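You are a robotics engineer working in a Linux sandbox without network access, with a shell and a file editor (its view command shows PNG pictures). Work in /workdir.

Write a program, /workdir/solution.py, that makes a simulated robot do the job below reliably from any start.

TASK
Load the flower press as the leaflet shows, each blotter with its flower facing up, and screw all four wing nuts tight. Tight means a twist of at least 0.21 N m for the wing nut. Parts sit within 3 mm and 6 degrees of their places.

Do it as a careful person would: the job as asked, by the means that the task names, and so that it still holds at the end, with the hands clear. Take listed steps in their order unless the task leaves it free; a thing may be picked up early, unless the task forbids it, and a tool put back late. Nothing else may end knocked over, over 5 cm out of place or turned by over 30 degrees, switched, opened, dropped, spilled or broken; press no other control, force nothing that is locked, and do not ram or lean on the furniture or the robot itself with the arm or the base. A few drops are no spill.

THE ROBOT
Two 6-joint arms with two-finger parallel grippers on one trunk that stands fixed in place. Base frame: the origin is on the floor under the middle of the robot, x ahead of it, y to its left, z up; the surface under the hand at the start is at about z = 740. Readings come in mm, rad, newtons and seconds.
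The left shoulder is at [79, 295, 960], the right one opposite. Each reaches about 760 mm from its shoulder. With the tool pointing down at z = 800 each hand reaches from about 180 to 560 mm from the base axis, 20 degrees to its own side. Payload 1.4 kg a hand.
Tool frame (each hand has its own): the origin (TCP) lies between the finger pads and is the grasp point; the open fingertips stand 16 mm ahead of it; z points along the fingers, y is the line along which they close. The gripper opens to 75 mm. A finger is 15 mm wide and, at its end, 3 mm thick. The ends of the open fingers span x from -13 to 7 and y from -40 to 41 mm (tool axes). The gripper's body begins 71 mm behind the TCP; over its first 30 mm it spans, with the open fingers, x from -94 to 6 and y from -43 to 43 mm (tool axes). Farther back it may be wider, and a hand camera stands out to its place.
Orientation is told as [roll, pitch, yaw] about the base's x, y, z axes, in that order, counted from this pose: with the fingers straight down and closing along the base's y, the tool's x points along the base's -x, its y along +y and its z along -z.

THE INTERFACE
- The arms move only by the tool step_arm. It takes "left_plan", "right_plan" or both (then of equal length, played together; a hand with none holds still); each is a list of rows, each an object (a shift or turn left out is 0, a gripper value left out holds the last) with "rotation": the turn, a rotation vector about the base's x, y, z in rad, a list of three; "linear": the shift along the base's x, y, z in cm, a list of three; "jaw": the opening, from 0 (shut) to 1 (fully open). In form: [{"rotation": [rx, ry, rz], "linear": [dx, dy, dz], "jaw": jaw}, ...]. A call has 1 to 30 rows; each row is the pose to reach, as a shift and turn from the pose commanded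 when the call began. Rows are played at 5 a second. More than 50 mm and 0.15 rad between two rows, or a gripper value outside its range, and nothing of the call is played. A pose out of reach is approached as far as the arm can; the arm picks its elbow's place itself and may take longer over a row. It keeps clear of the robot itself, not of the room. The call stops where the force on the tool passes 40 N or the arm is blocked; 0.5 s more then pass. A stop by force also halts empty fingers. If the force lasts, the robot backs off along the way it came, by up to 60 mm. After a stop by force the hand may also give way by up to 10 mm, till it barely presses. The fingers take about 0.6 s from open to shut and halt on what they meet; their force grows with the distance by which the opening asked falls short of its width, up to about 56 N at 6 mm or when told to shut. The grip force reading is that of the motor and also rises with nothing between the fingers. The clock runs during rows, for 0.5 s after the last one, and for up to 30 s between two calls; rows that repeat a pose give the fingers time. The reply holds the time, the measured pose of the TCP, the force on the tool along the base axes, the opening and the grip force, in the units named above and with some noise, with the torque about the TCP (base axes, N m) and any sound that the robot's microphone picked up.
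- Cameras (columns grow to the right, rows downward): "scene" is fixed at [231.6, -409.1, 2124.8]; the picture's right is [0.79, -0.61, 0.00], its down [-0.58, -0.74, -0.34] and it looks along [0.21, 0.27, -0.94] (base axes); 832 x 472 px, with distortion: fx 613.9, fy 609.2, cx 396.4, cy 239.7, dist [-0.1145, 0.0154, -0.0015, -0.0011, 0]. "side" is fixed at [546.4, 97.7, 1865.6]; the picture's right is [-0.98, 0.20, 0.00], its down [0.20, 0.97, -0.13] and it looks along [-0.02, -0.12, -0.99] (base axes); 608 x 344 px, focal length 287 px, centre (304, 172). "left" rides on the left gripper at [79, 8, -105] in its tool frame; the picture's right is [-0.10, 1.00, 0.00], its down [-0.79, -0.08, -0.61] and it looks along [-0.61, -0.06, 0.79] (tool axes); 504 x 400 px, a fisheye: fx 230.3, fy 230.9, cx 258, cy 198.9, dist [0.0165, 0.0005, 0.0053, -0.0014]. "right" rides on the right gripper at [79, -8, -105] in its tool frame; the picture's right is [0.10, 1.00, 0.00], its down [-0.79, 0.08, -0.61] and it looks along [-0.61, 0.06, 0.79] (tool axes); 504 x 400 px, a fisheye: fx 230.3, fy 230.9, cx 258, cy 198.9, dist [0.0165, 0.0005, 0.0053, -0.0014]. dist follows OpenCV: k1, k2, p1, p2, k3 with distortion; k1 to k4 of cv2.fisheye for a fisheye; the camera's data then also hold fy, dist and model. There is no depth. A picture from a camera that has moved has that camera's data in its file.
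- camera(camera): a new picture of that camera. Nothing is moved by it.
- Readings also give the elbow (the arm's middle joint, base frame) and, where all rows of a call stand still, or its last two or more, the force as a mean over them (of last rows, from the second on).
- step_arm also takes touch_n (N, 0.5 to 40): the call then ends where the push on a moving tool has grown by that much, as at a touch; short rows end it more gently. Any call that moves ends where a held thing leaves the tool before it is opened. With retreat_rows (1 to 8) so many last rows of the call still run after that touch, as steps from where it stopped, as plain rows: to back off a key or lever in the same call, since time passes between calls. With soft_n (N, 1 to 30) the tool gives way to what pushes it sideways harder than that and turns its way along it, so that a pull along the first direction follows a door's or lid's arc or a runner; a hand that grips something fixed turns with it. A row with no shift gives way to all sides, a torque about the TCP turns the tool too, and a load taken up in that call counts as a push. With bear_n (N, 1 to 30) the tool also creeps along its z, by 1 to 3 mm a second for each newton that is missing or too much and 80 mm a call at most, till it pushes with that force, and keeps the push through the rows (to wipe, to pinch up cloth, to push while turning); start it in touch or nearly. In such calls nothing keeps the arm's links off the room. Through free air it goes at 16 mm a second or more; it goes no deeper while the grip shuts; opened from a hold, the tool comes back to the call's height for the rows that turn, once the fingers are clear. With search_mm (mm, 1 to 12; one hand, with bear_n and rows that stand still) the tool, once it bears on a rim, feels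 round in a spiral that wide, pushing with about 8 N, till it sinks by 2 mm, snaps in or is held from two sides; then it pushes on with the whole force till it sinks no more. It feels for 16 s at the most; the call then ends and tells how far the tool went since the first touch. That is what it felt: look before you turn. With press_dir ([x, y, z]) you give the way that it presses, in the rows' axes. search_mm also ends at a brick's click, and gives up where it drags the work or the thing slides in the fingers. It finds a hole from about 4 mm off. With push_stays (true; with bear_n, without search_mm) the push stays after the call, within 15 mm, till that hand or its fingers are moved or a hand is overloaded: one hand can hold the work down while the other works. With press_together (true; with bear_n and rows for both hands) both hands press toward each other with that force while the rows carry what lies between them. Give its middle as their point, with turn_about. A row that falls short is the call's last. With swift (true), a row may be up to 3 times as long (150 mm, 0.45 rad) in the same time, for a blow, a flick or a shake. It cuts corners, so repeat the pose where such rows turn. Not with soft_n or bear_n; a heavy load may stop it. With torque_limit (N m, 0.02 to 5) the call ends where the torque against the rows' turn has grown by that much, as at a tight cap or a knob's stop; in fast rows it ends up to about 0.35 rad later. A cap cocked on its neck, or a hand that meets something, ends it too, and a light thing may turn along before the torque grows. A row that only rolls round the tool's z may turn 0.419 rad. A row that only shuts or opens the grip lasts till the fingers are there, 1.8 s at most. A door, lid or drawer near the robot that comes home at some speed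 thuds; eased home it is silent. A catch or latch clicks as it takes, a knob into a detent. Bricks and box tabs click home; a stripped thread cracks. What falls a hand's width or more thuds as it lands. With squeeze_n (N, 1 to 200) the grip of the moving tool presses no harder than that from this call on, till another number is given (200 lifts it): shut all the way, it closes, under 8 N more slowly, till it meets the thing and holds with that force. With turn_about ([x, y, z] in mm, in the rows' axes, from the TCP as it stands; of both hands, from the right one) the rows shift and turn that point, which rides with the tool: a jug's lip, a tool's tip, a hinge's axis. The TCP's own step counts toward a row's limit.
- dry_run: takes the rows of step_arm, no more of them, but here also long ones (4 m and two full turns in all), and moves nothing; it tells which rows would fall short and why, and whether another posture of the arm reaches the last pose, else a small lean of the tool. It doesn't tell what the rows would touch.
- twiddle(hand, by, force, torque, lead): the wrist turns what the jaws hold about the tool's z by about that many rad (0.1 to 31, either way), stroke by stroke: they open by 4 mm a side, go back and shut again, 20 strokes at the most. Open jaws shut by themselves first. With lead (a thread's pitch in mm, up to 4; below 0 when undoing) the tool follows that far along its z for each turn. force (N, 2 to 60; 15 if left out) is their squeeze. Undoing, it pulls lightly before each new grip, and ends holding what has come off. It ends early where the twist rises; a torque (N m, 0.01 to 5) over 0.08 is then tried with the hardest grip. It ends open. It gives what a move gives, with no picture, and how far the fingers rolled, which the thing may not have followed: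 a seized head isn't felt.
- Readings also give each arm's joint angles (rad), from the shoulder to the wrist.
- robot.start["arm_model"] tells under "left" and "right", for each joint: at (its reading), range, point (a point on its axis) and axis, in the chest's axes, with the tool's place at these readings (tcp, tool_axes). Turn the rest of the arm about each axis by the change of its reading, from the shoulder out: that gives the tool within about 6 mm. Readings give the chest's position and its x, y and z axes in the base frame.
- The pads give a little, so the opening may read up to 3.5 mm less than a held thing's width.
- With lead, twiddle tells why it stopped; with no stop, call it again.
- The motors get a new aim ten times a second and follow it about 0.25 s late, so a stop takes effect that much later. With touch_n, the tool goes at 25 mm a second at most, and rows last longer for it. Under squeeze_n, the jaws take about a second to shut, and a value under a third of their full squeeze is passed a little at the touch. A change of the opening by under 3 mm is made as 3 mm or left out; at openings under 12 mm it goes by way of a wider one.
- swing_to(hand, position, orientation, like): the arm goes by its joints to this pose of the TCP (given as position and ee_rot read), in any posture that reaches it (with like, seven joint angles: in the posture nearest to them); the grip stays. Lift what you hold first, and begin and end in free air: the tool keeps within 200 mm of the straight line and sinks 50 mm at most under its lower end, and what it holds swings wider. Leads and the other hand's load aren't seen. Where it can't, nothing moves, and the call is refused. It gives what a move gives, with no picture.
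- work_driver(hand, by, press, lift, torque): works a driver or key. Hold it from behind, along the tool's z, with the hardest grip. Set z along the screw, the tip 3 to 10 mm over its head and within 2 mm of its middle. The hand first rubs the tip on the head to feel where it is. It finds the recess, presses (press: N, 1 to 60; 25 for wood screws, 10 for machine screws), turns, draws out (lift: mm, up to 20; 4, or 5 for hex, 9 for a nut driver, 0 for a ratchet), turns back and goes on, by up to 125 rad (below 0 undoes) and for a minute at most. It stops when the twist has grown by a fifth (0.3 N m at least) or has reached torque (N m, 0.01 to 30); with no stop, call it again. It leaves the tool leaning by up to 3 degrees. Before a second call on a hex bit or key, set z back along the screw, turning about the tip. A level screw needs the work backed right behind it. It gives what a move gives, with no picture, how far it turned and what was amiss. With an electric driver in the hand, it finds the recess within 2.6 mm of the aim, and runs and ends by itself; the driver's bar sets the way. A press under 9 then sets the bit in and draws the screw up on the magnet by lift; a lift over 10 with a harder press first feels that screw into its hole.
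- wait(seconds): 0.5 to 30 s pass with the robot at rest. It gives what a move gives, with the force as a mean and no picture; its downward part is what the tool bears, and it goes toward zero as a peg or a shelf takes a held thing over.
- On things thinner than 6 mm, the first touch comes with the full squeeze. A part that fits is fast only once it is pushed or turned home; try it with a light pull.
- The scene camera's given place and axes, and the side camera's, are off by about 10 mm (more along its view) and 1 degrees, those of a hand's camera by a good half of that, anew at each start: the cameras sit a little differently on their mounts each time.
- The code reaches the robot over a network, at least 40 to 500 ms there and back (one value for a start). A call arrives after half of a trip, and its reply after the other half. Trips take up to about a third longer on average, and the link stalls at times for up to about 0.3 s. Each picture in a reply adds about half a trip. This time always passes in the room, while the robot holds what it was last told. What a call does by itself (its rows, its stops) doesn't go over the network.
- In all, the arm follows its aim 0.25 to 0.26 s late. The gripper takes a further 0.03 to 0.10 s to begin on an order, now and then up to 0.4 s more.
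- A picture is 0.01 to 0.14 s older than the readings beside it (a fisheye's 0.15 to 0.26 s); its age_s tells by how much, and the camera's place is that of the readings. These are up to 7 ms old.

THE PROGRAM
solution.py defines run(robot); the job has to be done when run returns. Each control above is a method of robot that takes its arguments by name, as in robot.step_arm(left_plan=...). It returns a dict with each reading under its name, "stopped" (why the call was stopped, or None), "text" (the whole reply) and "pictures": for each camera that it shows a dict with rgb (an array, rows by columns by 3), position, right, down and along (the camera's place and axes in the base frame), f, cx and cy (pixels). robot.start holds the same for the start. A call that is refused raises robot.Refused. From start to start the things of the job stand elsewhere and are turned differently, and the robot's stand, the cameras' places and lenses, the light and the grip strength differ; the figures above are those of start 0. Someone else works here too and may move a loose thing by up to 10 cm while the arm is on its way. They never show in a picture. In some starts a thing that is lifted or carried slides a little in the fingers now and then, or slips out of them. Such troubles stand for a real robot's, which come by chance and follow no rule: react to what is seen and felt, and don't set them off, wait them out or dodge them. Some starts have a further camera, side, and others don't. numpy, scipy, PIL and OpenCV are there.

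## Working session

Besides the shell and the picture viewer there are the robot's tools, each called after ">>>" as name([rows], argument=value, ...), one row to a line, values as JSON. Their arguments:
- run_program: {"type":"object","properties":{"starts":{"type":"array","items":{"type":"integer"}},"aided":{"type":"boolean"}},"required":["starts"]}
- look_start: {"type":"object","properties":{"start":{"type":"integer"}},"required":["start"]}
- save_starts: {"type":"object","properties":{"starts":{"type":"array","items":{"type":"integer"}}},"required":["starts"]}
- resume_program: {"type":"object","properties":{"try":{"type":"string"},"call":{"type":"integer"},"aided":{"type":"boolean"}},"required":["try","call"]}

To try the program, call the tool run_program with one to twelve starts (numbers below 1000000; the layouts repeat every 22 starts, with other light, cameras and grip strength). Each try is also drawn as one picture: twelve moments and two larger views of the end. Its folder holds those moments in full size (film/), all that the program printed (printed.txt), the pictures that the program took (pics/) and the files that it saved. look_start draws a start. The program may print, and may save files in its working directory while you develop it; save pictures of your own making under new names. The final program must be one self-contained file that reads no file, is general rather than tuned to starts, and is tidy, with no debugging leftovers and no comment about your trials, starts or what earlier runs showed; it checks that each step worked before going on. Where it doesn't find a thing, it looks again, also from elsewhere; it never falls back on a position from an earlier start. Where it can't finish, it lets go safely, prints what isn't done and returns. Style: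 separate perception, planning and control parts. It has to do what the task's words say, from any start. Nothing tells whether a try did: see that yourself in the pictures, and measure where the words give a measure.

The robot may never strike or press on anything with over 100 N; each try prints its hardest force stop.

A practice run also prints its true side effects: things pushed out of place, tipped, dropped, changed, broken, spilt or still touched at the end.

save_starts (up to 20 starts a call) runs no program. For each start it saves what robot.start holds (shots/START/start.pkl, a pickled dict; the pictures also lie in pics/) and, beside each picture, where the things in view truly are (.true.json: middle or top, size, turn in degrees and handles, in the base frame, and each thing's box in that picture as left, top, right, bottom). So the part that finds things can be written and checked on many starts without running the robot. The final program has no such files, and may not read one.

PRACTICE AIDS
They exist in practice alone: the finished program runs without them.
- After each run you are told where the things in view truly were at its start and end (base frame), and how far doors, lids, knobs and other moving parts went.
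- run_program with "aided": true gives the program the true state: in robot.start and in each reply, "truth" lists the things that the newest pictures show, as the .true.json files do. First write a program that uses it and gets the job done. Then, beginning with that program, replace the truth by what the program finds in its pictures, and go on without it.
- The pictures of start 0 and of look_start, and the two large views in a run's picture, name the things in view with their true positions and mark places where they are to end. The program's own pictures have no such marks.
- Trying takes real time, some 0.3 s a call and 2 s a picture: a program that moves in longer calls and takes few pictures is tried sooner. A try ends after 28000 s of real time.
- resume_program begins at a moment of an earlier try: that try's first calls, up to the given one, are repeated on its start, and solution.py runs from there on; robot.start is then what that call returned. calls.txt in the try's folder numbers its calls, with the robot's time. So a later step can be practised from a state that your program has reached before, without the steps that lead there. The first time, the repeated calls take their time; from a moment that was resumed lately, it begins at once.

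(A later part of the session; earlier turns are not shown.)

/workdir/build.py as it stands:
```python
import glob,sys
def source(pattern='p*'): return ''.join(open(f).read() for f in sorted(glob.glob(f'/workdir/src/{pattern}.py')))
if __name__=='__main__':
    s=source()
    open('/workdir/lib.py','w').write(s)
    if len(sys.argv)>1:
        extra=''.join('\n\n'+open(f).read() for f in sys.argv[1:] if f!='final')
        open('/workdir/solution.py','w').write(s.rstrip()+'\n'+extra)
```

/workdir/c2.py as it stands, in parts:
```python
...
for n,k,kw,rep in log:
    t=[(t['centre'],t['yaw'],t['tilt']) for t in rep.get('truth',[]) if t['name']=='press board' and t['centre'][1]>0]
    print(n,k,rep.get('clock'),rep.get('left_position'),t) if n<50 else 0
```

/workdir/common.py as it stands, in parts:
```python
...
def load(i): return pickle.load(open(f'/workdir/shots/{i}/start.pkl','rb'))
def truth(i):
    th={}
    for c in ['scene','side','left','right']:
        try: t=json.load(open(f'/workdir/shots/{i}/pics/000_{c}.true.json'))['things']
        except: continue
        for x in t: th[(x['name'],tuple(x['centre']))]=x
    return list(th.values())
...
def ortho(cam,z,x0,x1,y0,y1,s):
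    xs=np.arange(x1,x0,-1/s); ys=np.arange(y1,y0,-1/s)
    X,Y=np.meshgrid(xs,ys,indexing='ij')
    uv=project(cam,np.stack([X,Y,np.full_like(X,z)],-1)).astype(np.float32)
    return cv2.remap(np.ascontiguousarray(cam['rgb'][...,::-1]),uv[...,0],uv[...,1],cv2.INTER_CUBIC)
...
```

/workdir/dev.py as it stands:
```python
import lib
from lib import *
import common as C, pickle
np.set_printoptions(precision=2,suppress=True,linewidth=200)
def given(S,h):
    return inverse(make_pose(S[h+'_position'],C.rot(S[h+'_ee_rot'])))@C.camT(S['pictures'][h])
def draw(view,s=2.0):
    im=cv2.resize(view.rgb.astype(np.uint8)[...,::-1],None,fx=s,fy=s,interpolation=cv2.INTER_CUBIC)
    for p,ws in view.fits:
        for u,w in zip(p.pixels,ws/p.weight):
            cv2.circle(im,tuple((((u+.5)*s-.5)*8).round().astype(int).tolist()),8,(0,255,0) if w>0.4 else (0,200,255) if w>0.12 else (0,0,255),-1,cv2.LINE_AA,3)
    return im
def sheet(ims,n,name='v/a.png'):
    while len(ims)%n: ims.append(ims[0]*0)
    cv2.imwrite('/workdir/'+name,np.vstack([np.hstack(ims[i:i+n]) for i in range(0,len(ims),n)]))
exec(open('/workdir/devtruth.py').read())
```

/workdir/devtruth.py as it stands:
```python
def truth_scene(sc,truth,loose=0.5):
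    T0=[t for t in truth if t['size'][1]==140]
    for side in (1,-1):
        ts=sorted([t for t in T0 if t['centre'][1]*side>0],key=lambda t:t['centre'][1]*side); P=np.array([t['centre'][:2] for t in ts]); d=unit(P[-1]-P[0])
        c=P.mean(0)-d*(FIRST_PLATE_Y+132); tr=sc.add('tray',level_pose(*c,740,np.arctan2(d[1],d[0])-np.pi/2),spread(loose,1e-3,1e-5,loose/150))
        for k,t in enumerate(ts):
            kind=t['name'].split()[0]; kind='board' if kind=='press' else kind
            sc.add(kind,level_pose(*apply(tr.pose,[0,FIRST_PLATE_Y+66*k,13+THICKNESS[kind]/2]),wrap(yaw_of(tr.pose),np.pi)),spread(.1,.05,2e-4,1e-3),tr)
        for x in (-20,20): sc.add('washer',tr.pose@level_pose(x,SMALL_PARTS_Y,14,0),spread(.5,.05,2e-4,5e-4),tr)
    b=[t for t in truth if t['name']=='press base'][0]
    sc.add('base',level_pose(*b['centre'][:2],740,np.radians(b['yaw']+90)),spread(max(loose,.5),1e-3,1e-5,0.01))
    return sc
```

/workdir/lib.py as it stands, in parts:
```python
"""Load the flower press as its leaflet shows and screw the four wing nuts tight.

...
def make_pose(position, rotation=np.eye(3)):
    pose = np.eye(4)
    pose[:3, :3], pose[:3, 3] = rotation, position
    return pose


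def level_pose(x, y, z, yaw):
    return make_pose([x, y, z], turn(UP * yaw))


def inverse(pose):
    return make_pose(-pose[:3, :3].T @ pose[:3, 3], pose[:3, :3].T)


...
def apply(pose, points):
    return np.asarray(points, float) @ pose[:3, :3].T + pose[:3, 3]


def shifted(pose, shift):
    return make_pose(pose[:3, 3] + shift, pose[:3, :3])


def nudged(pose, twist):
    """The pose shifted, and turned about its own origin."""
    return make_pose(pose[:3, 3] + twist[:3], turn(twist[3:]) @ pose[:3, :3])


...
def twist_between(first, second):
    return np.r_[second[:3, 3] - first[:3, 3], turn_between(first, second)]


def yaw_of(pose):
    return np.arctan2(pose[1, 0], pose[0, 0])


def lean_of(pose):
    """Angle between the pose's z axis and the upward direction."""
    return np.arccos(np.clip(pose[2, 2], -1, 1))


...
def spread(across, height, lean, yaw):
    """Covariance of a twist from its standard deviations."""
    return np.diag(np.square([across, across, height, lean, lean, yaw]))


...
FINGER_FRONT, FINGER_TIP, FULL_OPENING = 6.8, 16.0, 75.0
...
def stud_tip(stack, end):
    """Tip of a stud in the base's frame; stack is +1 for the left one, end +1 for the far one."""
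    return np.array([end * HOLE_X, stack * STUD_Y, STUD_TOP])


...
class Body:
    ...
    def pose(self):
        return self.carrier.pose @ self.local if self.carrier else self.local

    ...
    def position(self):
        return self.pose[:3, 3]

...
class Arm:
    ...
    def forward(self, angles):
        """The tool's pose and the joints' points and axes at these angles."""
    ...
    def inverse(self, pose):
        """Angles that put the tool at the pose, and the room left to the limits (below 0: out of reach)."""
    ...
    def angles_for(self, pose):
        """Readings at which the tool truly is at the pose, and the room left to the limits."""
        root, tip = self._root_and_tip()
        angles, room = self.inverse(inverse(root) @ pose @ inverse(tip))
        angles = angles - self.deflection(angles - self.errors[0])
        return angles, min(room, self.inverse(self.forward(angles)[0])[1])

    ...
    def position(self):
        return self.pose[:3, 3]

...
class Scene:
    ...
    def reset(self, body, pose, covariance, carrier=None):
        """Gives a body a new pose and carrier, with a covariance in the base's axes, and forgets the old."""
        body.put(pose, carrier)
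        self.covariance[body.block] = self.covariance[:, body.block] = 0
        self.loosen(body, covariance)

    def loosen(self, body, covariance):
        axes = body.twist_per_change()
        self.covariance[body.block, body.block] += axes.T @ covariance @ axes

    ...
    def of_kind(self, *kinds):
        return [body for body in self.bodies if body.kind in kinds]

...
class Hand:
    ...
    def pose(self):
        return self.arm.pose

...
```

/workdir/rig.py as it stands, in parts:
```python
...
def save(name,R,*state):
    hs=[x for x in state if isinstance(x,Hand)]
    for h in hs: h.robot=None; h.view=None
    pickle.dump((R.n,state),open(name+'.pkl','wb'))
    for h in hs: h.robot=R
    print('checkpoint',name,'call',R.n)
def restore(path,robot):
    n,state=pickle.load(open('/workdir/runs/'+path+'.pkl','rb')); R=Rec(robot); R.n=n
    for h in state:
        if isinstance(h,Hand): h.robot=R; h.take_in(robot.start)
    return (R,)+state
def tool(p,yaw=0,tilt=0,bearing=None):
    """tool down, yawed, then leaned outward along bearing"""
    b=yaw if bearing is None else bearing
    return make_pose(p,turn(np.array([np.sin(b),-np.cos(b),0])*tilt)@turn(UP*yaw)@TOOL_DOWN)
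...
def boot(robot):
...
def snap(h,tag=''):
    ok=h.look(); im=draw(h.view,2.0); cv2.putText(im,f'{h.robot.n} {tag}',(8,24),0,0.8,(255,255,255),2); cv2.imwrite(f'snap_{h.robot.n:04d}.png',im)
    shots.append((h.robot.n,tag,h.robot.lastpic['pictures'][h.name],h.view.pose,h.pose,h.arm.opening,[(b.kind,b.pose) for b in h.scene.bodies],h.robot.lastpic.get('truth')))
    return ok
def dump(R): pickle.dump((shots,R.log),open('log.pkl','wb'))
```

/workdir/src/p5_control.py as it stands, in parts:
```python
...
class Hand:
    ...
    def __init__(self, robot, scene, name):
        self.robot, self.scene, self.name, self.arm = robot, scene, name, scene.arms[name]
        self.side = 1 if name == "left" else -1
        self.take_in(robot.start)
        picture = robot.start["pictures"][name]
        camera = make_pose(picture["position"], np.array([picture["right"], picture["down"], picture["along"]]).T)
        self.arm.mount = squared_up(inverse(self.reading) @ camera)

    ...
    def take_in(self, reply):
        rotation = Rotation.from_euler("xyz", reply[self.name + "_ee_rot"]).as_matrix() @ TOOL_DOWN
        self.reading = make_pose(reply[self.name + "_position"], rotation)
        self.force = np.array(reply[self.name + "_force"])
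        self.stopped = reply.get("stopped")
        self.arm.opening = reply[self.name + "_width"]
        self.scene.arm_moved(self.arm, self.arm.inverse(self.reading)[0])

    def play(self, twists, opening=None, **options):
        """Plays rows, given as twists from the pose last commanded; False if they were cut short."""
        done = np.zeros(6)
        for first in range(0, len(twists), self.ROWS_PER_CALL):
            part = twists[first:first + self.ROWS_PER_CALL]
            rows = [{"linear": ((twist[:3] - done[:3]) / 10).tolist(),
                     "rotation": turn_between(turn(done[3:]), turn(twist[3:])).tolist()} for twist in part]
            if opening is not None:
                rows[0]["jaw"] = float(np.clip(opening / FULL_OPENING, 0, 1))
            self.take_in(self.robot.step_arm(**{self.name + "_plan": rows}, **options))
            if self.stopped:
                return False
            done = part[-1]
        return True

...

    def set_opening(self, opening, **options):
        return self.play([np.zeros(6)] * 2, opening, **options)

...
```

```bash
cd /workdir && cat > c4.py <<'EOF'
from dev import *
ims=[]
for i in range(22):
    T=C.truth(i); S=C.load(i)
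    b=[t for t in T if t['name']=='press base'][0]
    out=f"{i:2d} base {b['centre'][:2]} {b['yaw']+90:4.0f} "
    for side in (1,-1):
        ts=sorted([t for t in T if t['size'][1]==140 and t['name']!='press board' and (t['name'].startswith('felt'))==(side>0)],key=lambda t:t['centre'][1]*side)
        out+=f" | {ts[0]['centre'][:2]} {ts[-1]['centre'][:2]} n{len(ts)} {ts[0]['yaw']+90:4.0f}"
    print(out,[(t['centre'],t['tilt']) for t in T if t['name']=='wing nut' and t['tilt']>20])
    im=C.ortho(S['pictures']['scene'],740,100,800,-700,700,0.32)
    for x in (200,300): cv2.line(im,(0,int((800-x)*.32)),(448,int((800-x)*.32)),(0,0,255),1)
    cv2.putText(im,str(i),(4,20),0,.7,(255,255,255),2); ims.append(im)
sheet(ims,4)
EOF
python c4.py
```

```text
 0 base [537.0, 3.0]    1  | [538.0, 245.0] [538.0, 443.0] n4    0 | [538.0, -265.0] [538.0, -463.0] n4    0 []
 1 base [545.0, -73.0]    0  | [488.0, 195.0] [488.0, 393.0] n4    0 | [492.0, -316.0] [494.0, -514.0] n4    0 []
 2 base [537.0, -55.0]   -3  | [538.0, 195.0] [538.0, 393.0] n4    0 | [536.0, -316.0] [558.0, -513.0] n4    6 []
 3 base [542.0, 46.0]    2  | [488.0, 295.0] [488.0, 493.0] n4    0 | [519.0, -216.0] [500.0, -413.0] n4   -5 []
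 4 base [537.0, -7.0]    8  | [488.0, 246.0] [488.0, 444.0] n4    0 | [488.0, -265.0] [488.0, -463.0] n4    0 [([540.0, 113.0, 751.0], 90)]
 5 base [551.0, 44.0]   -1  | [538.0, 295.0] [538.0, 493.0] n4    0 | [544.0, -211.0] [560.0, -408.0] n4    5 []
 6 base [551.0, -10.0]   -5  | [551.0, 247.0] [545.0, 445.0] n4    2 | [538.0, -265.0] [538.0, -463.0] n4    0 []
 7 base [529.0, -58.0]   -4  | [538.0, 195.0] [538.0, 393.0] n4    0 | [521.0, -309.0] [517.0, -507.0] n4   -1 []
 8 base [528.0, 2.0]    0  | [538.0, 245.0] [538.0, 443.0] n4    0 | [556.0, -267.0] [529.0, -463.0] n4   -8 []
 9 base [537.0, -66.0]    2  | [538.0, 195.0] [538.0, 393.0] n4    0 | [544.0, -314.0] [550.0, -512.0] n4    2 []
10 base [550.0, 90.0]    0  | [538.0, 345.0] [538.0, 543.0] n4    0 | [538.0, -156.0] [545.0, -353.0] n4    2 []
11 base [476.0, 141.0]   -1  | [438.0, 395.0] [438.0, 593.0] n4    0 | [438.0, -116.0] [438.0, -314.0] n4    0 [([340.0, 324.0, 746.0], 122)]
12 base [555.0, 146.0]   -1  | [538.0, 395.0] [538.0, 593.0] n4    0 | [511.0, -115.0] [504.0, -313.0] n4   -2 []
13 base [556.0, 80.0]    0  | [538.0, 345.0] [538.0, 543.0] n4    0 | [538.0, -166.0] [538.0, -363.0] n4    0 [([435.0, -23.0, 746.0], 90)]
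14 base [517.0, -59.0]   -8  | [538.0, 195.0] [538.0, 393.0] n4    0 | [517.0, -315.0] [522.0, -513.0] n4    2 []
15 base [510.0, -10.0]    1  | [488.0, 245.0] [488.0, 443.0] n4    0 | [484.0, -261.0] [493.0, -459.0] n4    3 [([552.0, 107.0, 751.0], 90)]
16 base [532.0, -8.0]    0  | [538.0, 245.0] [538.0, 443.0] n4    0 | [519.0, -257.0] [526.0, -455.0] n4    2 []
17 base [449.0, 139.0]   -3  | [438.0, 395.0] [438.0, 593.0] n4    0 | [408.0, -113.0] [408.0, -311.0] n4    0 []
18 base [539.0, 87.0]    1  | [538.0, 345.0] [538.0, 543.0] n4    0 | [530.0, -166.0] [547.0, -363.0] n4    5 [([464.0, 208.0, 751.0], 90)]
19 base [550.0, 140.0]    0  | [538.0, 395.0] [538.0, 593.0] n4    0 | [529.0, -106.0] [518.0, -304.0] n4   -3 []
20 base [497.0, 139.0]    2  | [488.0, 395.0] [488.0, 593.0] n4    0 | [477.0, -112.0] [476.0, -310.0] n4    0 []
21 base [544.0, 142.0]   -8  | [538.0, 395.0] [538.0, 593.0] n4    0 | [538.0, -115.0] [538.0, -313.0] n4    0 []
```

View /workdir/v/a.png

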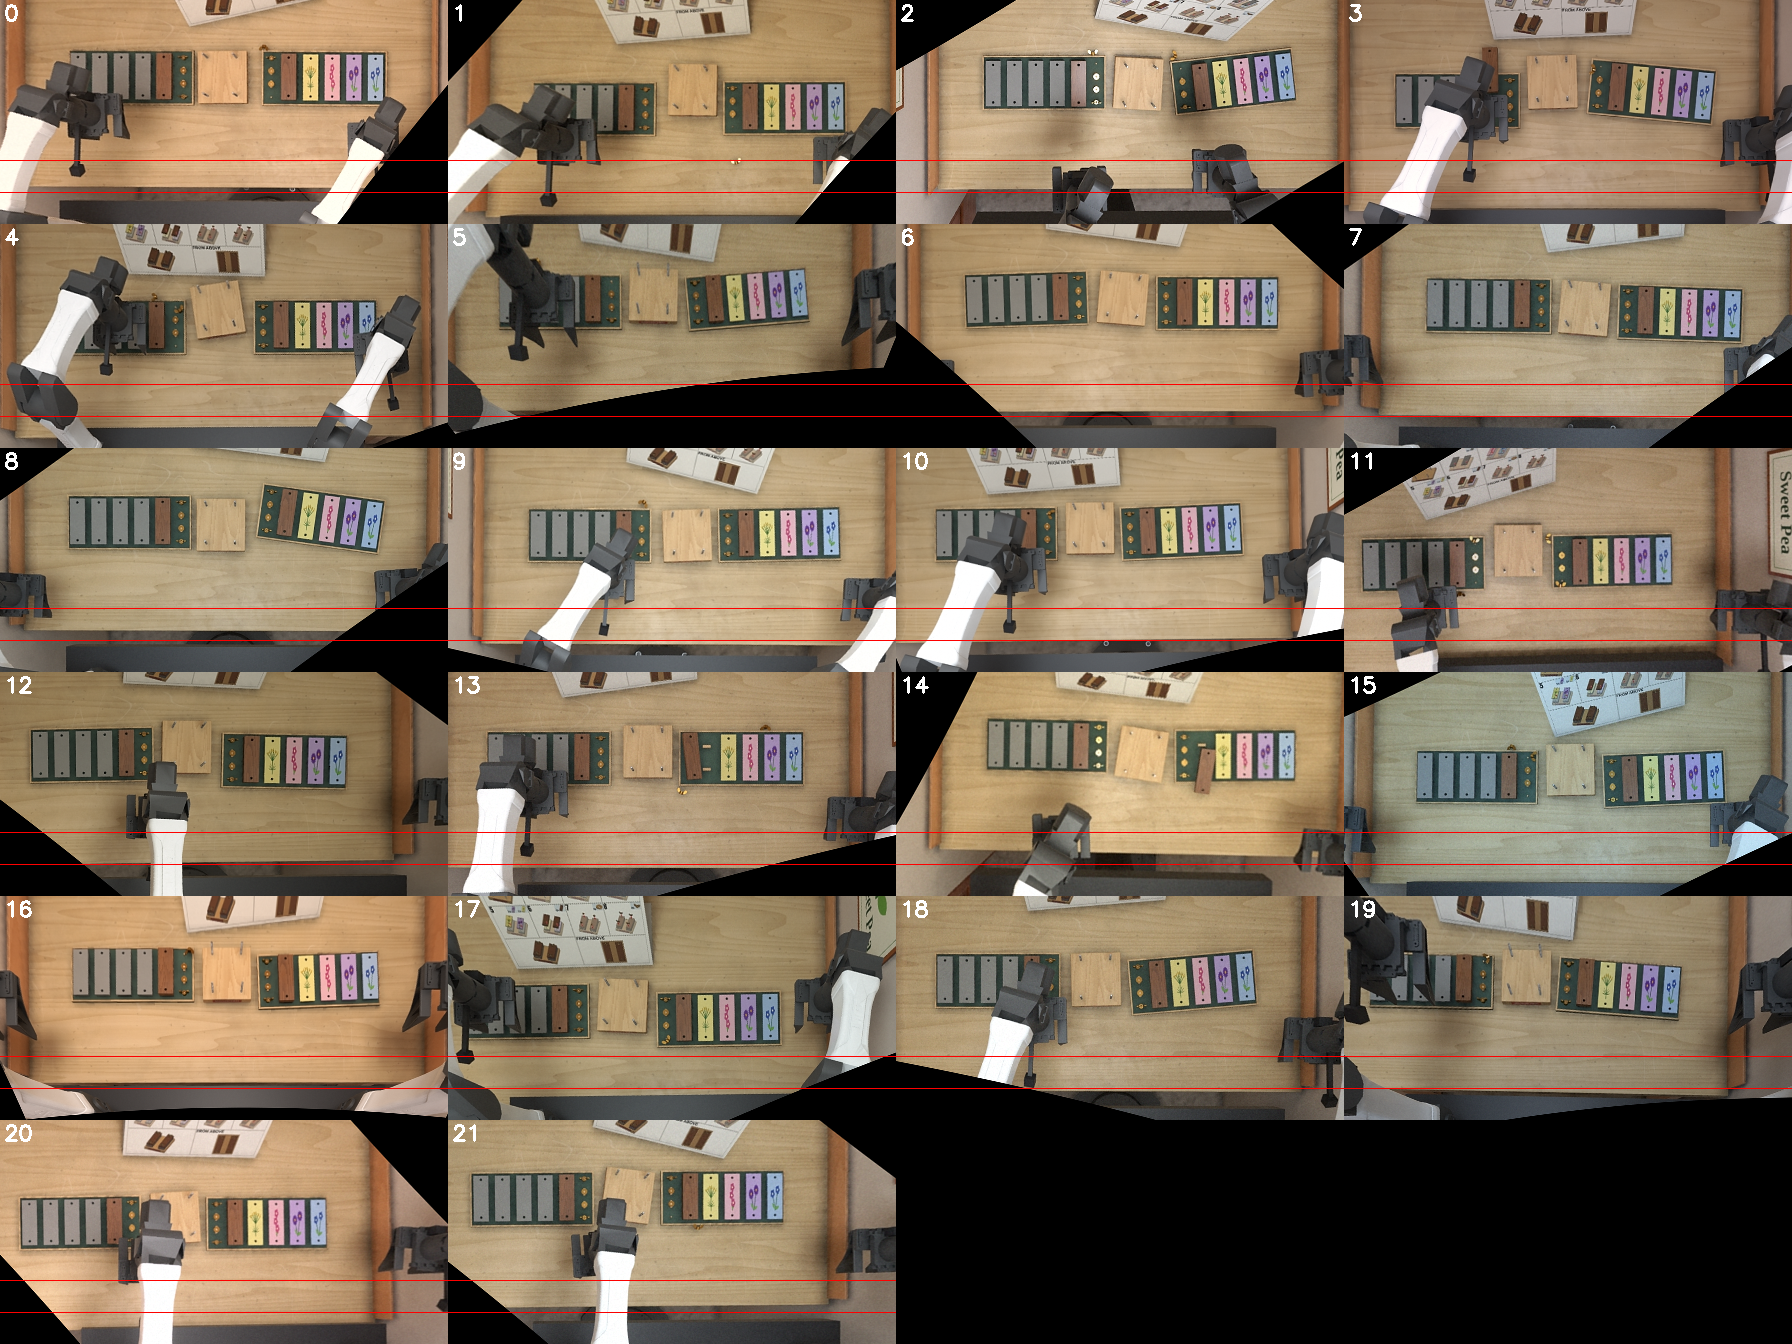

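```bash
cd /workdir
python - <<'EOF'
import re
p='/workdir/src/p5_control.py'; s=open(p).read()
a=s.index('    def play('); b=s.index('    def set_opening')
s=s[:a]+'''    def play(self, commands, opening=None, **options):
        """Plays poses, given as the readings they are to bring; False if they were cut short."""
        for first in range(0, len(commands), self.ROWS_PER_CALL):
            part = commands[first:first + self.ROWS_PER_CALL]
            twists = [twist_between(self.commanded, command) for command in part]
            rows = [{"linear": (twist[:3] / 10).tolist(), "rotation": twist[3:].tolist()} for twist in twists]
            if opening is not None:
                rows[0]["jaw"] = float(np.clip(opening / FULL_OPENING, 0, 1))
            self.take_in(self.robot.step_arm(**{self.name + "_plan": rows}, **options))
            self.commanded = self.reading if self.stopped else part[-1]
            if self.stopped:
                return False
        return True

    def reading_for(self, pose):
        return self.arm.forward(self.arm.angles_for(pose)[0])[0]

    def _glide(self, ends, speed, hold, **options):
        commands = [self.commanded]
        for end in ends:
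            start = commands[-1]
            twist = twist_between(start, end)
            rows = int(np.ceil(max(np.linalg.norm(twist[:3]) / speed, np.linalg.norm(twist[3:]) / 0.13, 1)))
            commands += [nudged(start, twist * (row + 1) / rows) for row in range(rows)]
        return self.play(commands[1:] + commands[-1:] * hold, **options)

    def move(self, *poses, speed=30.0, hold=1, **options):
        """Moves straight from pose to pose, at so many mm a row."""
        return self._glide([self.reading_for(pose) for pose in poses], speed, hold, **options)

    def step(self, *poses, speed=10.0, hold=1, **options):
        """Like move, but keeps the present lag behind the command, which suits short ways."""
        lag = twist_between(self.reading, self.commanded)
        return self._glide([nudged(self.reading_for(pose), lag) for pose in poses], speed, hold, **options)

'''+s[b:]
s=s.replace("self.play([np.zeros(6)] * 2, opening","self.play([self.commanded] * 2, opening").replace("        picture = robot.start[","        self.commanded = self.reading\n        picture = robot.start[")
open(p,'w').write(s)
EOF
cat >> rig.py <<'EOF'
def tr(R,name,near=None):
    T=[t for t in getattr(R,'lastpic',R.last).get('truth',[]) if name in t['name']]
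    if near is not None: T=sorted(T,key=lambda t:np.linalg.norm(np.array(t['centre'])-near))[:1]
    return [(t['centre'],t['yaw'],t['tilt']) for t in T]
def err(h,g): return twist_between(g,h.pose)*[1,1,1,57.3,57.3,57.3]
def settle(h,g,tol=1.0,n=4):
    for i in range(n):
        if np.abs(err(h,g)[:3]).max()<tol: break
        h.step(g)
EOF
cat > solution.py <<'EOF'
import sys; sys.path.insert(0,'/workdir')
from rig import *
def run(robot):
    R,sc,L,Rt=boot(robot)
    save('boot',R,sc,L,Rt)
    base=sc.of_kind('base')[0]; trays=sc.of_kind('tray')
    try:
        h=L if base.position[1]>-20 else Rt
        def goal():
            p=apply(base.pose,[-58,0,68]); y=yaw_of(base.pose)
            for t in np.arange(0,0.8,0.02):
                g=tool(p,y,t); g=g@make_pose([7,0,6])
                if h.arm.angles_for(shifted(g,[0,0,40]))[1]>0.05: print('tilt',t); return g
        h.move(shifted(goal(),[0,0,60]),opening=50); snap(h); h.move(shifted(goal(),[0,0,30])); snap(h)
        g=goal(); h.move(g,speed=10); settle(h,g); snap(h,'between'); print(err(h,goal()))
        for o in (62,66,69,72,75):
            h.set_opening(o); print(o,h.arm.opening,R.last[h.name+'_grasp_force'],h.force,err(h,g))
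        snap(h,'spread'); print(tr(R,'base'))
        rel=inverse(base.pose)@h.pose; b0=base.pose
        sc.reset(base,base.pose,spread(1,1,.01,.02),h.arm)
        xw=min(t.position[0] for t in trays)-85-80-25; d=b0[0,3]-xw
        path=[shifted(b0,-b0[:3,0]*d*f) for f in (0.15,0.5,1)]; path+=[level_pose(xw,0,740,0)]
        for b in path:
            h.move(b@rel,speed=12); print('goal',b[:3,3],h.force,h.stopped,h.arm.opening)
            sc.loosen(base,spread(1,1,.01,.03)); print(snap(h,'drag'),base.position,np.degrees(yaw_of(base.pose)),np.degrees(lean_of(base.pose)),tr(R,'base'))
            if h.stopped: break
        h.set_opening(50); sc.reset(base,level_pose(*base.position[:2],740,yaw_of(base.pose)),spread(2,1e-3,1e-5,0.02))
        h.move(shifted(h.pose,[0,0,60])); snap(h); h.move(tool(base.position+[20,0,130])); snap(h); print(base.position,tr(R,'base'))
        h.move(tool([330,330*h.side,900],0,0))
        save('dragged',R,sc,L,Rt)
    finally: dump(R)
EOF
python build.py
```

```text
(no output)
```

>>> run_program(starts=[6,20], aided=true)

```text
start 6: the program ran to its end; ended at 68 s after 62 calls; force stops 0; side effects: none; picture: runs/008_start6/film.png
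truly, at the start (base frame, mm): press base middle [551.0, -10.0, 774.0], turned -95.0 degrees; felt pad middle [545.0, 445.0, 756.0], turned -88.0 degrees; pink flower blotter middle [538.0, -331.0, 755.0], turned -90.0 degrees; felt pad middle [547.0, 379.0, 756.0], turned -88.0 degrees; yellow flower blotter middle [538.0, -265.0, 755.0], turned -90.0 degrees; press board middle [553.0, 181.0, 759.0], turned -88.0 degrees; felt pad middle [549.0, 313.0, 756.0], turned -88.0 degrees; blue flower blotter middle [538.0, -463.0, 755.0], turned -90.0 degrees; felt pad middle [551.0, 247.0, 756.0], turned -88.0 degrees; purple flower blotter middle [538.0, -397.0, 755.0], turned -90.0 degrees; press board middle [538.0, -199.0, 759.0], turned -90.0 degrees; brass washer middle [534.0, 125.0, 754.0], turned -88.0 degrees; brass washer middle [574.0, 126.0, 754.0], turned -88.0 degrees; brass washer middle [518.0, -144.0, 754.0], turned -90.0 degrees; brass washer middle [558.0, -144.0, 754.0], turned -90.0 degrees; wing nut middle [494.0, 124.0, 753.0], turned -88.0 degrees
truly, at the end (base frame, mm): press base middle [348.0, 5.0, 774.0], turned -89.0 degrees; felt pad middle [545.0, 445.0, 756.0], turned -88.0 degrees; pink flower blotter middle [538.0, -331.0, 755.0], turned -90.0 degrees; felt pad middle [547.0, 379.0, 756.0], turned -88.0 degrees; yellow flower blotter middle [538.0, -265.0, 755.0], turned -90.0 degrees; press board middle [553.0, 181.0, 759.0], turned -88.0 degrees; felt pad middle [549.0, 313.0, 756.0], turned -88.0 degrees; blue flower blotter middle [538.0, -463.0, 755.0], turned -90.0 degrees; felt pad middle [551.0, 247.0, 756.0], turned -88.0 degrees; purple flower blotter middle [538.0, -397.0, 755.0], turned -90.0 degrees; press board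 middle [538.0, -199.0, 759.0], turned -90.0 degrees; brass washer middle [534.0, 125.0, 754.0], turned -88.0 degrees; brass washer middle [574.0, 126.0, 754.0], turned -88.0 degrees; brass washer middle [518.0, -144.0, 754.0], turned -90.0 degrees; brass washer middle [558.0, -144.0, 754.0], turned -90.0 degrees; wing nut middle [494.0, 124.0, 753.0], turned -88.0 degrees
mount support 0.6331105153542815
True
True
True
True
mount support 0.583135653098293
True
True
True
True
checkpoint boot call 32
tilt 0.28
tilt 0.28
tilt 0.28
tilt 0.28
[-0.09 -1.88  1.04 -0.17  0.06 -0.07]
62 62.1 0.2 [-4.4  3.4 -0.2] [-0.14 -1.82  0.91 -0.17  0.06 -0.07]
66 66.1 0.1 [-0.8  0.  -0.7] [-0.16 -1.49  1.23 -0.06  0.06 -0.04]
69 69.0 0.0 [-1.9  1.9 -0.3] [-0.62 -0.62  1.42  0.1   0.06 -0.1 ]
72 69.0 0.1 [ 2.5 -1.7  0.4] [-0.38 -0.5   1.53 -0.02  0.   -0.06]
75 69.0 0.1 [-2.6  2.4 -0.8] [-0.52 -0.62  1.59 -0.01  0.06 -0.05]
[([550.0, -11.0, 774.0], -95.0, 0)]
goal [520.96  -7.63 740.  ] [ 4.9 -1.8  0.7] None 69.0
True [533.82  -6.86 742.73] -4.752257030121742 1.892887111713483 [([532.0, -7.0, 776.0], -95.0, 2)]
goal [450.27  -1.72 740.  ] [ 3.8 -1.2 -0.4] None 69.0
True [459.76  -0.77 742.63] -4.807446336552689 1.9096316317358084 [([458.0, -1.0, 776.0], -95.0, 2)]
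goal [349.29   6.71 740.  ] [ 4.7 -3.5 -1.9] None 69.0
True [357.21   5.92 742.1 ] -4.722505042907836 1.4042010405776724 [([356.0, 6.0, 775.0], -95.0, 1)]
goal [348.58   0.   740.  ] [-3.5  6.3  3.1] None 69.0
True [349.23   5.19 741.  ] 0.6240306179770295 0.5802196509183954 [([348.0, 5.0, 774.0], -89.0, 0)]
[349.12   3.48 740.  ] [([348.0, 5.0, 774.0], -89.0, 0)]
checkpoint dragged call 62

start 20: the program ran to its end; ended at 86 s after 59 calls; force stops 0; side effects: none; picture: runs/008_start20/film.png
truly, at the start (base frame, mm): press base middle [497.0, 139.0, 774.0], turned -88.0 degrees; felt pad middle [488.0, 593.0, 756.0], turned -90.0 degrees; pink flower blotter middle [477.0, -178.0, 755.0], turned -90.0 degrees; felt pad middle [488.0, 527.0, 756.0], turned -90.0 degrees; yellow flower blotter middle [477.0, -112.0, 755.0], turned -90.0 degrees; press board middle [488.0, 329.0, 759.0], turned -90.0 degrees; felt pad middle [488.0, 461.0, 756.0], turned -90.0 degrees; blue flower blotter middle [476.0, -310.0, 755.0], turned -90.0 degrees; felt pad middle [488.0, 395.0, 756.0], turned -90.0 degrees; purple flower blotter middle [476.0, -244.0, 755.0], turned -90.0 degrees; press board middle [478.0, -46.0, 759.0], turned -90.0 degrees; brass washer middle [468.0, 274.0, 754.0], turned -90.0 degrees; brass washer middle [508.0, 274.0, 754.0], turned -90.0 degrees; brass washer middle [458.0, 9.0, 754.0], turned -90.0 degrees; brass washer middle [498.0, 9.0, 754.0], turned -90.0 degrees; wing nut middle [428.0, 274.0, 753.0], turned -90.0 degrees
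truly, at the end (base frame, mm): press base middle [288.0, 10.0, 774.0], turned -89.0 degrees; felt pad middle [488.0, 593.0, 756.0], turned -90.0 degrees; pink flower blotter middle [477.0, -178.0, 755.0], turned -90.0 degrees; felt pad middle [488.0, 527.0, 756.0], turned -90.0 degrees; yellow flower blotter middle [477.0, -112.0, 755.0], turned -90.0 degrees; press board middle [488.0, 329.0, 759.0], turned -90.0 degrees; felt pad middle [488.0, 461.0, 756.0], turned -90.0 degrees; blue flower blotter middle [476.0, -310.0, 755.0], turned -90.0 degrees; felt pad middle [488.0, 395.0, 756.0], turned -90.0 degrees; purple flower blotter middle [476.0, -244.0, 755.0], turned -90.0 degrees; press board middle [478.0, -46.0, 759.0], turned -90.0 degrees; brass washer middle [468.0, 274.0, 754.0], turned -90.0 degrees; brass washer middle [508.0, 274.0, 754.0], turned -90.0 degrees; brass washer middle [458.0, 9.0, 754.0], turned -90.0 degrees; brass washer middle [498.0, 9.0, 754.0], turned -90.0 degrees; wing nut middle [428.0, 274.0, 753.0], turned -90.0 degrees
mount support 0.6662777306377458
True
True
True
True
mount support 0.593882227721203
True
True
True
True
checkpoint boot call 32
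tilt 0.0
tilt 0.0
tilt 0.0
tilt 0.0
[ 0.03  0.26  0.11 -0.13  0.15 -0.04]
62 62.1 0.1 [-1.   0.5  0.1] [-0.86  0.58  0.03 -0.12  0.22  0.  ]
66 65.9 0.0 [ 0.5  0.1 -1.4] [-1.45  0.4  -2.34  0.1   0.07 -0.1 ]
69 67.7 0.1 [-0.4  0.3 -1.1] [-1.53  0.54 -2.36  0.1   0.07 -0.07]
72 67.7 0.0 [-1.2  1.4  0.6] [-1.62  0.52 -2.28  0.09  0.17 -0.08]
75 67.7 0.0 [-2.8  1.2  1. ] [-1.62  0.52 -2.28  0.09  0.17 -0.08]
[([497.0, 139.0, 774.0], -88.0, 0)]
goal [465.56 137.19 740.  ] [ 4.4 -0.7  0.3] None 67.7
True [481.25 139.21 743.66] 2.1270965165653775 2.735647788130467 [([480.0, 139.0, 777.0], -88.0, 3)]
goal [391.84 134.35 740.  ] [ 4.4  0.2 -1.8] None 67.7
True [399.55 135.52 741.58] 2.272788462320912 1.6383465626811722 [([398.0, 136.0, 775.0], -88.0, 1)]
goal [286.52 130.29 740.  ] [ 3.8 -1.4 -1.1] None 67.7
True [296.84 128.3  741.91] 2.5346816421290965 1.6496928286616461 [([295.0, 128.0, 775.0], -87.0, 1)]
goal [286.37   0.   740.  ] [0.  7.7 4.4] None 67.7
True [289.07  17.09 742.45] 1.2589177919152166 1.9566125394122387 [([289.0, 15.0, 777.0], -88.0, 2)]
[286.97   8.43 740.  ] [([288.0, 10.0, 774.0], -89.0, 0)]
checkpoint dragged call 59
```

```bash
cd /workdir
cat >> rig.py <<'EOF'
def pitched(h,frame,local,extra=0,margin=0.05,least=0):
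    """tool over a body's frame, pitched until reachable"""
    for t in np.arange(least,0.8,0.02):
        g=frame@tool(local,0,t)@make_pose([extra,0,0])
        if min(h.arm.angles_for(shifted(g,[0,0,z]))[1] for z in (0,40))>margin: return g,t
    raise Exception('unreachable')
def pick_plate(h,body,squeeze=10):
    sc=h.scene; th=THICKNESS[body.kind]
    _,t=pitched(h,body.pose,[0,0,12])
    goal=lambda: body.pose@tool([0,0,-th/2-3],0,t)@make_pose([0,0,-16])
    h.move(shifted(h.pose,[0,0,max(0,860-h.pose[2,3])]),shifted(goal(),[0,0,80]),opening=60); snap(h,'over')
    h.move(shifted(goal(),[0,0,25])); snap(h,'near'); settle(h,shifted(goal(),[0,0,22]),1.5)
    h.step(goal(),speed=8); settle(h,goal(),1.2); snap(h,'at'); print('tilt',t,'grasp err',err(h,goal()))
    h.set_opening(0,squeeze_n=squeeze); print('width',h.arm.opening,h.robot.last[h.name+'_grasp_force'])
    sc.reset(body,body.pose,spread(1.5,1,0.02,0.03),h.arm)
    h.move(shifted(h.pose,[0,0,25]),speed=8); snap(h,'lifted'); print('lifted',body.local[:3,3],body.support,h.arm.opening,tr(h.robot,'',body.position),body.position,np.degrees(lean_of(body.pose)))
def holes(body,base,stack):
    z=-THICKNESS[body.kind]/2
    return np.array([apply(inverse(base.pose)@body.pose,[e*58,0,z])-stud_tip(stack,e) for e in (-1,1)])
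EOF
cat > solution.py <<'EOF'
import sys; sys.path.insert(0,'/workdir')
from rig import *
def run(robot):
    R,sc,L,Rt=restore('008_start6/dragged',robot)
    base=sc.of_kind('base')[0]; trays=sc.of_kind('tray')
    try:
      height={1:20,-1:20}
      for h,body,stack in ((L,sc.of_kind('felt')[0],1),(L,sc.of_kind('felt')[1],-1),(Rt,sc.of_kind('pink')[0],1),(Rt,sc.of_kind('blue')[0],-1)):
        pick_plate(h,body); th=THICKNESS[body.kind]
        goal=lambda z: base.pose@level_pose(0,44*stack,68+th/2+z,0)@inverse(body.local)
        def look(tag):
            sc.loosen(body,spread(.2,.2,.004,.002)); sc.loosen(base,spread(.2,1e-3,1e-5,.002)); ok=snap(h,tag); print(tag,ok,'holes',holes(body,base,stack).ravel(),'sup %.2f %.2f'%(body.support,base.support),'F',h.force,'local',body.local[:3,3]); return holes(body,base,stack)
        h.move(shifted(h.pose,[0,0,60]),goal(25),speed=25); look('above')
        h.move(goal(8)); look('hover')
        for attempt in range(8):
            for i in range(5):
                h.step(goal(2.5)); e=look('hover')
                if np.linalg.norm(e[:,:2],axis=1).max()<0.9 and e[:,2].min()>0.5: break
            h.step(goal(-6),speed=3); e=look('down')
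            if e[:,2].max()<-2: break
        else: return
        h.step(goal(height[stack]-68+5),speed=6); look('seated')
        h.set_opening(56); sc.reset(body,base.pose@level_pose(0,44*stack,height[stack]+th/2,0),spread(.4,.3,.003,.005),base); height[stack]+=th
        h.move(shifted(h.pose,[0,0,80])); snap(h,'left'); print(body.support,body.local[:3,3],tr(R,'',body.position),tr(R,'base'))
        if stack<0: h.move(tool([330,330*h.side,900],0,0))
      save('four',R,sc,L,Rt)
    finally: dump(R)
EOF
```

```text
(no output)
```

>>> resume_program(try="008_start6", call=62, aided=true)

```text
start 6: the program ran to its end; ended at 190 s after 105 calls; force stops 0; side effects: none; picture: runs/009_start6/film.png
truly, at the start (base frame, mm): press base middle [551.0, -10.0, 774.0], turned -95.0 degrees; felt pad middle [545.0, 445.0, 756.0], turned -88.0 degrees; pink flower blotter middle [538.0, -331.0, 755.0], turned -90.0 degrees; felt pad middle [547.0, 379.0, 756.0], turned -88.0 degrees; yellow flower blotter middle [538.0, -265.0, 755.0], turned -90.0 degrees; press board middle [553.0, 181.0, 759.0], turned -88.0 degrees; felt pad middle [549.0, 313.0, 756.0], turned -88.0 degrees; blue flower blotter middle [538.0, -463.0, 755.0], turned -90.0 degrees; felt pad middle [551.0, 247.0, 756.0], turned -88.0 degrees; purple flower blotter middle [538.0, -397.0, 755.0], turned -90.0 degrees; press board middle [538.0, -199.0, 759.0], turned -90.0 degrees; brass washer middle [534.0, 125.0, 754.0], turned -88.0 degrees; brass washer middle [574.0, 126.0, 754.0], turned -88.0 degrees; brass washer middle [518.0, -144.0, 754.0], turned -90.0 degrees; brass washer middle [558.0, -144.0, 754.0], turned -90.0 degrees; wing nut middle [494.0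, 124.0, 753.0], turned -88.0 degrees
truly, at the end (base frame, mm): press base middle [348.0, 5.0, 774.0], turned -89.0 degrees; felt pad middle [545.0, 445.0, 756.0], turned -88.0 degrees; pink flower blotter middle [348.0, 50.0, 770.0], turned -89.0 degrees; felt pad middle [547.0, 379.0, 756.0], turned -88.0 degrees; yellow flower blotter middle [538.0, -266.0, 755.0], turned -90.0 degrees; press board middle [553.0, 181.0, 759.0], turned -88.0 degrees; felt pad middle [349.0, -39.0, 765.0], turned -89.0 degrees; blue flower blotter middle [350.0, -38.0, 770.0], turned -89.0 degrees; felt pad middle [347.0, 49.0, 765.0], turned -89.0 degrees; purple flower blotter middle [538.0, -398.0, 755.0], turned -90.0 degrees; press board middle [538.0, -200.0, 759.0], turned -90.0 degrees; brass washer middle [534.0, 125.0, 754.0], turned -88.0 degrees; brass washer middle [574.0, 126.0, 754.0], turned -88.0 degrees; brass washer middle [518.0, -145.0, 754.0], turned -90.0 degrees; brass washer middle [558.0, -145.0, 754.0], turned -90.0 degrees; wing nut middle [494.0, 124.0, 753.0], turned -88.0 degrees
0.08  9.85]
hover True holes [-0.29 -1.97  9.81 -0.29 -2.3  10.16] sup 0.31 0.45 F [-0.2  0.8  0.6] local [-0.83  0.06  9.93]
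hover True holes [-1.77  0.22  1.96 -1.77 -0.11  1.99] sup 0.30 0.44 F [-2.1  1.5 -0.1] local [-0.85  0.06 10.  ]
hover True holes [-0.14  0.61  2.22 -0.14  0.3   2.25] sup 0.30 0.45 F [-1.3  3.1 -0.6] local [-0.86  0.05 10.04]
down True holes [ 0.82 -0.59 -4.12  0.82 -0.52 -3.93] sup 0.29 0.44 F [-0.3  0.   0. ] local [-0.91  0.04 10.03]
seated True holes [  0.55  -0.36 -41.12   0.54  -0.14 -40.52] sup 0.20 0.46 F [-0.1  0.   2.7] local [-0.9   0.01 10.05]
0.4666931671380586 [ -0.19 -44.27  23.04] [([349.0, -39.0, 765.0], -89.0, 0)] [([348.0, 5.0, 774.0], -89.0, 0)]
tilt 0.04 grasp err [-0.86  0.03 -0.79  0.2   0.22  0.  ]
width 45.5 10.7
lifted [-1.55  0.02  8.04] 0.6325850397312661 45.5 [([536.0, -331.0, 776.0], -90.0, 0)] [ 537.39 -331.73  775.8 ] 0.41665389720230395
above True holes [ 1.22  2.12 27.55  1.22  1.9  28.  ] sup 0.57 0.42 F [3.3 3.9 0.4] local [-1.73  0.04  8.33]
hover True holes [ 1.12  0.18 11.22  1.12 -0.11 11.61] sup 0.56 0.45 F [-7.2 -6.4 -0.6] local [-1.81  0.07  8.47]
hover True holes [0.1  0.81 1.95 0.1  0.76 2.9 ] sup 0.57 0.44 F [-1.1 -0.3 -0.2] local [-1.85  0.09  8.57]
down True holes [-1.35 -0.02 -7.43 -1.35  0.29 -7.29] sup 0.58 0.43 F [-5.2 -6.   0.5] local [-1.8   0.1   8.68]
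seated True holes [  0.43   1.04 -32.73   0.43   1.42 -32.79] sup 0.58 0.32 F [-0.8  1.   2.1] local [-1.75  0.17  8.63]
0.7455115768686994 [ 0.14 44.82 28.08] [([348.0, 50.0, 770.0], -89.0, 0)] [([348.0, 5.0, 774.0], -89.0, 0)]
tilt 0.16 grasp err [ 0.27  0.53  1.56 -0.16 -0.08  0.12]
width 45.5 10.5
lifted [-0.72  0.01  8.71] 0.6241071141101646 45.5 [([536.0, -463.0, 773.0], -90.0, 1)] [ 536.94 -463.72  773.05] 0.9329439306289922
above True holes [-0.28  0.41 26.81 -0.28  0.   26.94] sup 0.65 0.77 F [-2.9 -2.9 -0.5] local [-0.86  0.03  8.98]
hover True holes [ 0.47  1.01 10.45  0.47  0.79 10.99] sup 0.64 0.76 F [-0.4 -0.1  1. ] local [-0.89  0.02  9.05]
hover True holes [-0.19  0.16  2.   -0.19 -0.09  1.84] sup 0.61 0.77 F [-0.9  0.  -0.1] local [-0.89 -0.02  9.03]
down True holes [ 0.73 -0.71 -6.21  0.73 -0.38 -6.25] sup 0.61 0.72 F [0.2 0.2 0.3] local [-0.88 -0.04  8.98]
seated True holes [  0.78  -0.03 -33.31   0.78   0.01 -33.04] sup 0.61 0.53 F [-0.6  0.2  3.3] local [-0.88  0.05  9.09]
0.7633853277832003 [  0.48 -43.5   28.13] [([350.0, -38.0, 770.0], -89.0, 0)] [([348.0, 5.0, 774.0], -89.0, 0)]
checkpoint four call 167
```

```bash
cd /workdir && head -20 runs/009_start6/printed.txt; cat > sh.py <<'EOF'
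import sys,glob,cv2,numpy as np
run=sys.argv[1]; ns=sys.argv[2].split(','); cols=int(sys.argv[3]) if len(sys.argv)>3 else 2; s=float(sys.argv[4]) if len(sys.argv)>4 else 0.85
ims=[cv2.resize(cv2.imread(f'/workdir/runs/{run}/snap_{int(n):04d}.png'),None,fx=s,fy=s,interpolation=cv2.INTER_AREA) for n in ns]
while len(ims)%cols: ims.append(ims[0]*0)
cv2.imwrite('/workdir/v/a.png',np.vstack([np.hstack(ims[i:i+cols]) for i in range(0,len(ims),cols)]))
EOF
ls runs/009_start6 | tr '\n' ' '
```

```text
tilt 0.1 grasp err [ 0.11 -0.62 -0.03  0.38 -0.08  0.35]
width 38.3 8.4
lifted [-1.76  0.16  8.62] 0.310911767534993 38.0 [([550.0, 246.0, 777.0], -88.0, 1)] [549.57 245.82 776.01] 0.4177481747288674
above True holes [-0.68 -0.   24.73 -0.69 -0.76 23.7 ] sup 0.31 0.72 F [ 1.7  0.3 -0.1] local [-1.78  0.1   8.64]
hover True holes [ 0.39 -1.07 11.43  0.39 -1.77 11.44] sup 0.30 0.71 F [-2.2  1.9  2. ] local [-1.79  0.07  8.64]
hover True holes [ 0.27  0.18  2.51  0.27 -0.08  2.5 ] sup 0.29 0.72 F [-0.4 -0.6  0.8] local [-1.8   0.07  8.65]
down True holes [ 0.36  0.24 -5.55  0.36  0.18 -5.09] sup 0.24 0.71 F [0.3 0.3 1.4] local [-1.65  0.07  8.62]
seated True holes [ -0.51   0.15 -38.82  -0.51   0.71 -38.74] sup 0.22 0.56 F [-0.1  0.3  4. ] local [-1.59  0.1   8.63]
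0.46525924805032565 [-0.11 44.04 23.07] [([347.0, 49.0, 765.0], -89.0, 0)] [([348.0, 5.0, 774.0], -89.0, 0)]
tilt 0.08 grasp err [-0.77 -0.38 -1.04  0.01  0.17 -0.1 ]
width 39.7 5.7
lifted [-0.76  0.09  9.73] 0.3163027812837139 37.4 [([547.0, 312.0, 775.0], -88.0, 0)] [546.98 311.35 775.55] 0.569726909672704
above True holes [ 0.05 -2.01 24.98  0.05 -2.55 25.6 ] sup 0.32 0.46 F [-3.8  4.6 -0.7] local [-0.8   0.08  9.85]
hover True holes [-0.29 -1.97  9.81 -0.29 -2.3  10.16] sup 0.31 0.45 F [-0.2  0.8  0.6] local [-0.83  0.06  9.93]
hover True holes [-1.77  0.22  1.96 -1.77 -0.11  1.99] sup 0.30 0.44 F [-2.1  1.5 -0.1] local [-0.85  0.06 10.  ]
hover True holes [-0.14  0.61  2.22 -0.14  0.3   2.25] sup 0.30 0.45 F [-1.3  3.1 -0.6] local [-0.86  0.05 10.04]
down True holes [ 0.82 -0.59 -4.12  0.82 -0.52 -3.93] sup 0.29 0.44 F [-0.3  0.   0. ] local [-0.91  0.04 10.03]
seated True holes [  0.55  -0.36 -41.12   0.54  -0.14 -40.52] sup 0.20 0.46 F [-0.1  0.   2.7] local [-0.9   0.01 10.05]
0.4666931671380586 [ -0.19 -44.27  23.04] [([349.0, -39.0, 765.0], -89.0, 0)] [([348.0, 5.0, 774.0], -89.0, 0)]
tilt 0.04 grasp err [-0.86  0.03 -0.79  0.2   0.22  0.  ]
calls.txt film film.png four.pkl log.pkl pics printed.txt snap_0064.png snap_0066.png snap_0069.png snap_0072.png snap_0074.png snap_0076.png snap_0078.png snap_0080.png snap_0082.png snap_0085.png snap_0087.png snap_0089.png snap_0095.png snap_0098.png snap_0100.png snap_0102.png snap_0104.png snap_0106.png snap_0108.png snap_0110.png snap_0113.png snap_0116.png snap_0118.png snap_0121.png snap_0124.png snap_0126.png snap_0128.png snap_0130.png snap_0132.png snap_0134.png snap_0137.png snap_0139.png snap_0141.png snap_0150.png snap_0153.png snap_0155.png snap_0157.png snap_0159.png snap_0161.png snap_0163.png snap_0166.png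 solution.py 
```

```bash
cd /workdir && python sh.py 009_start6 72,78,87,159
```

```text
(no output)
```

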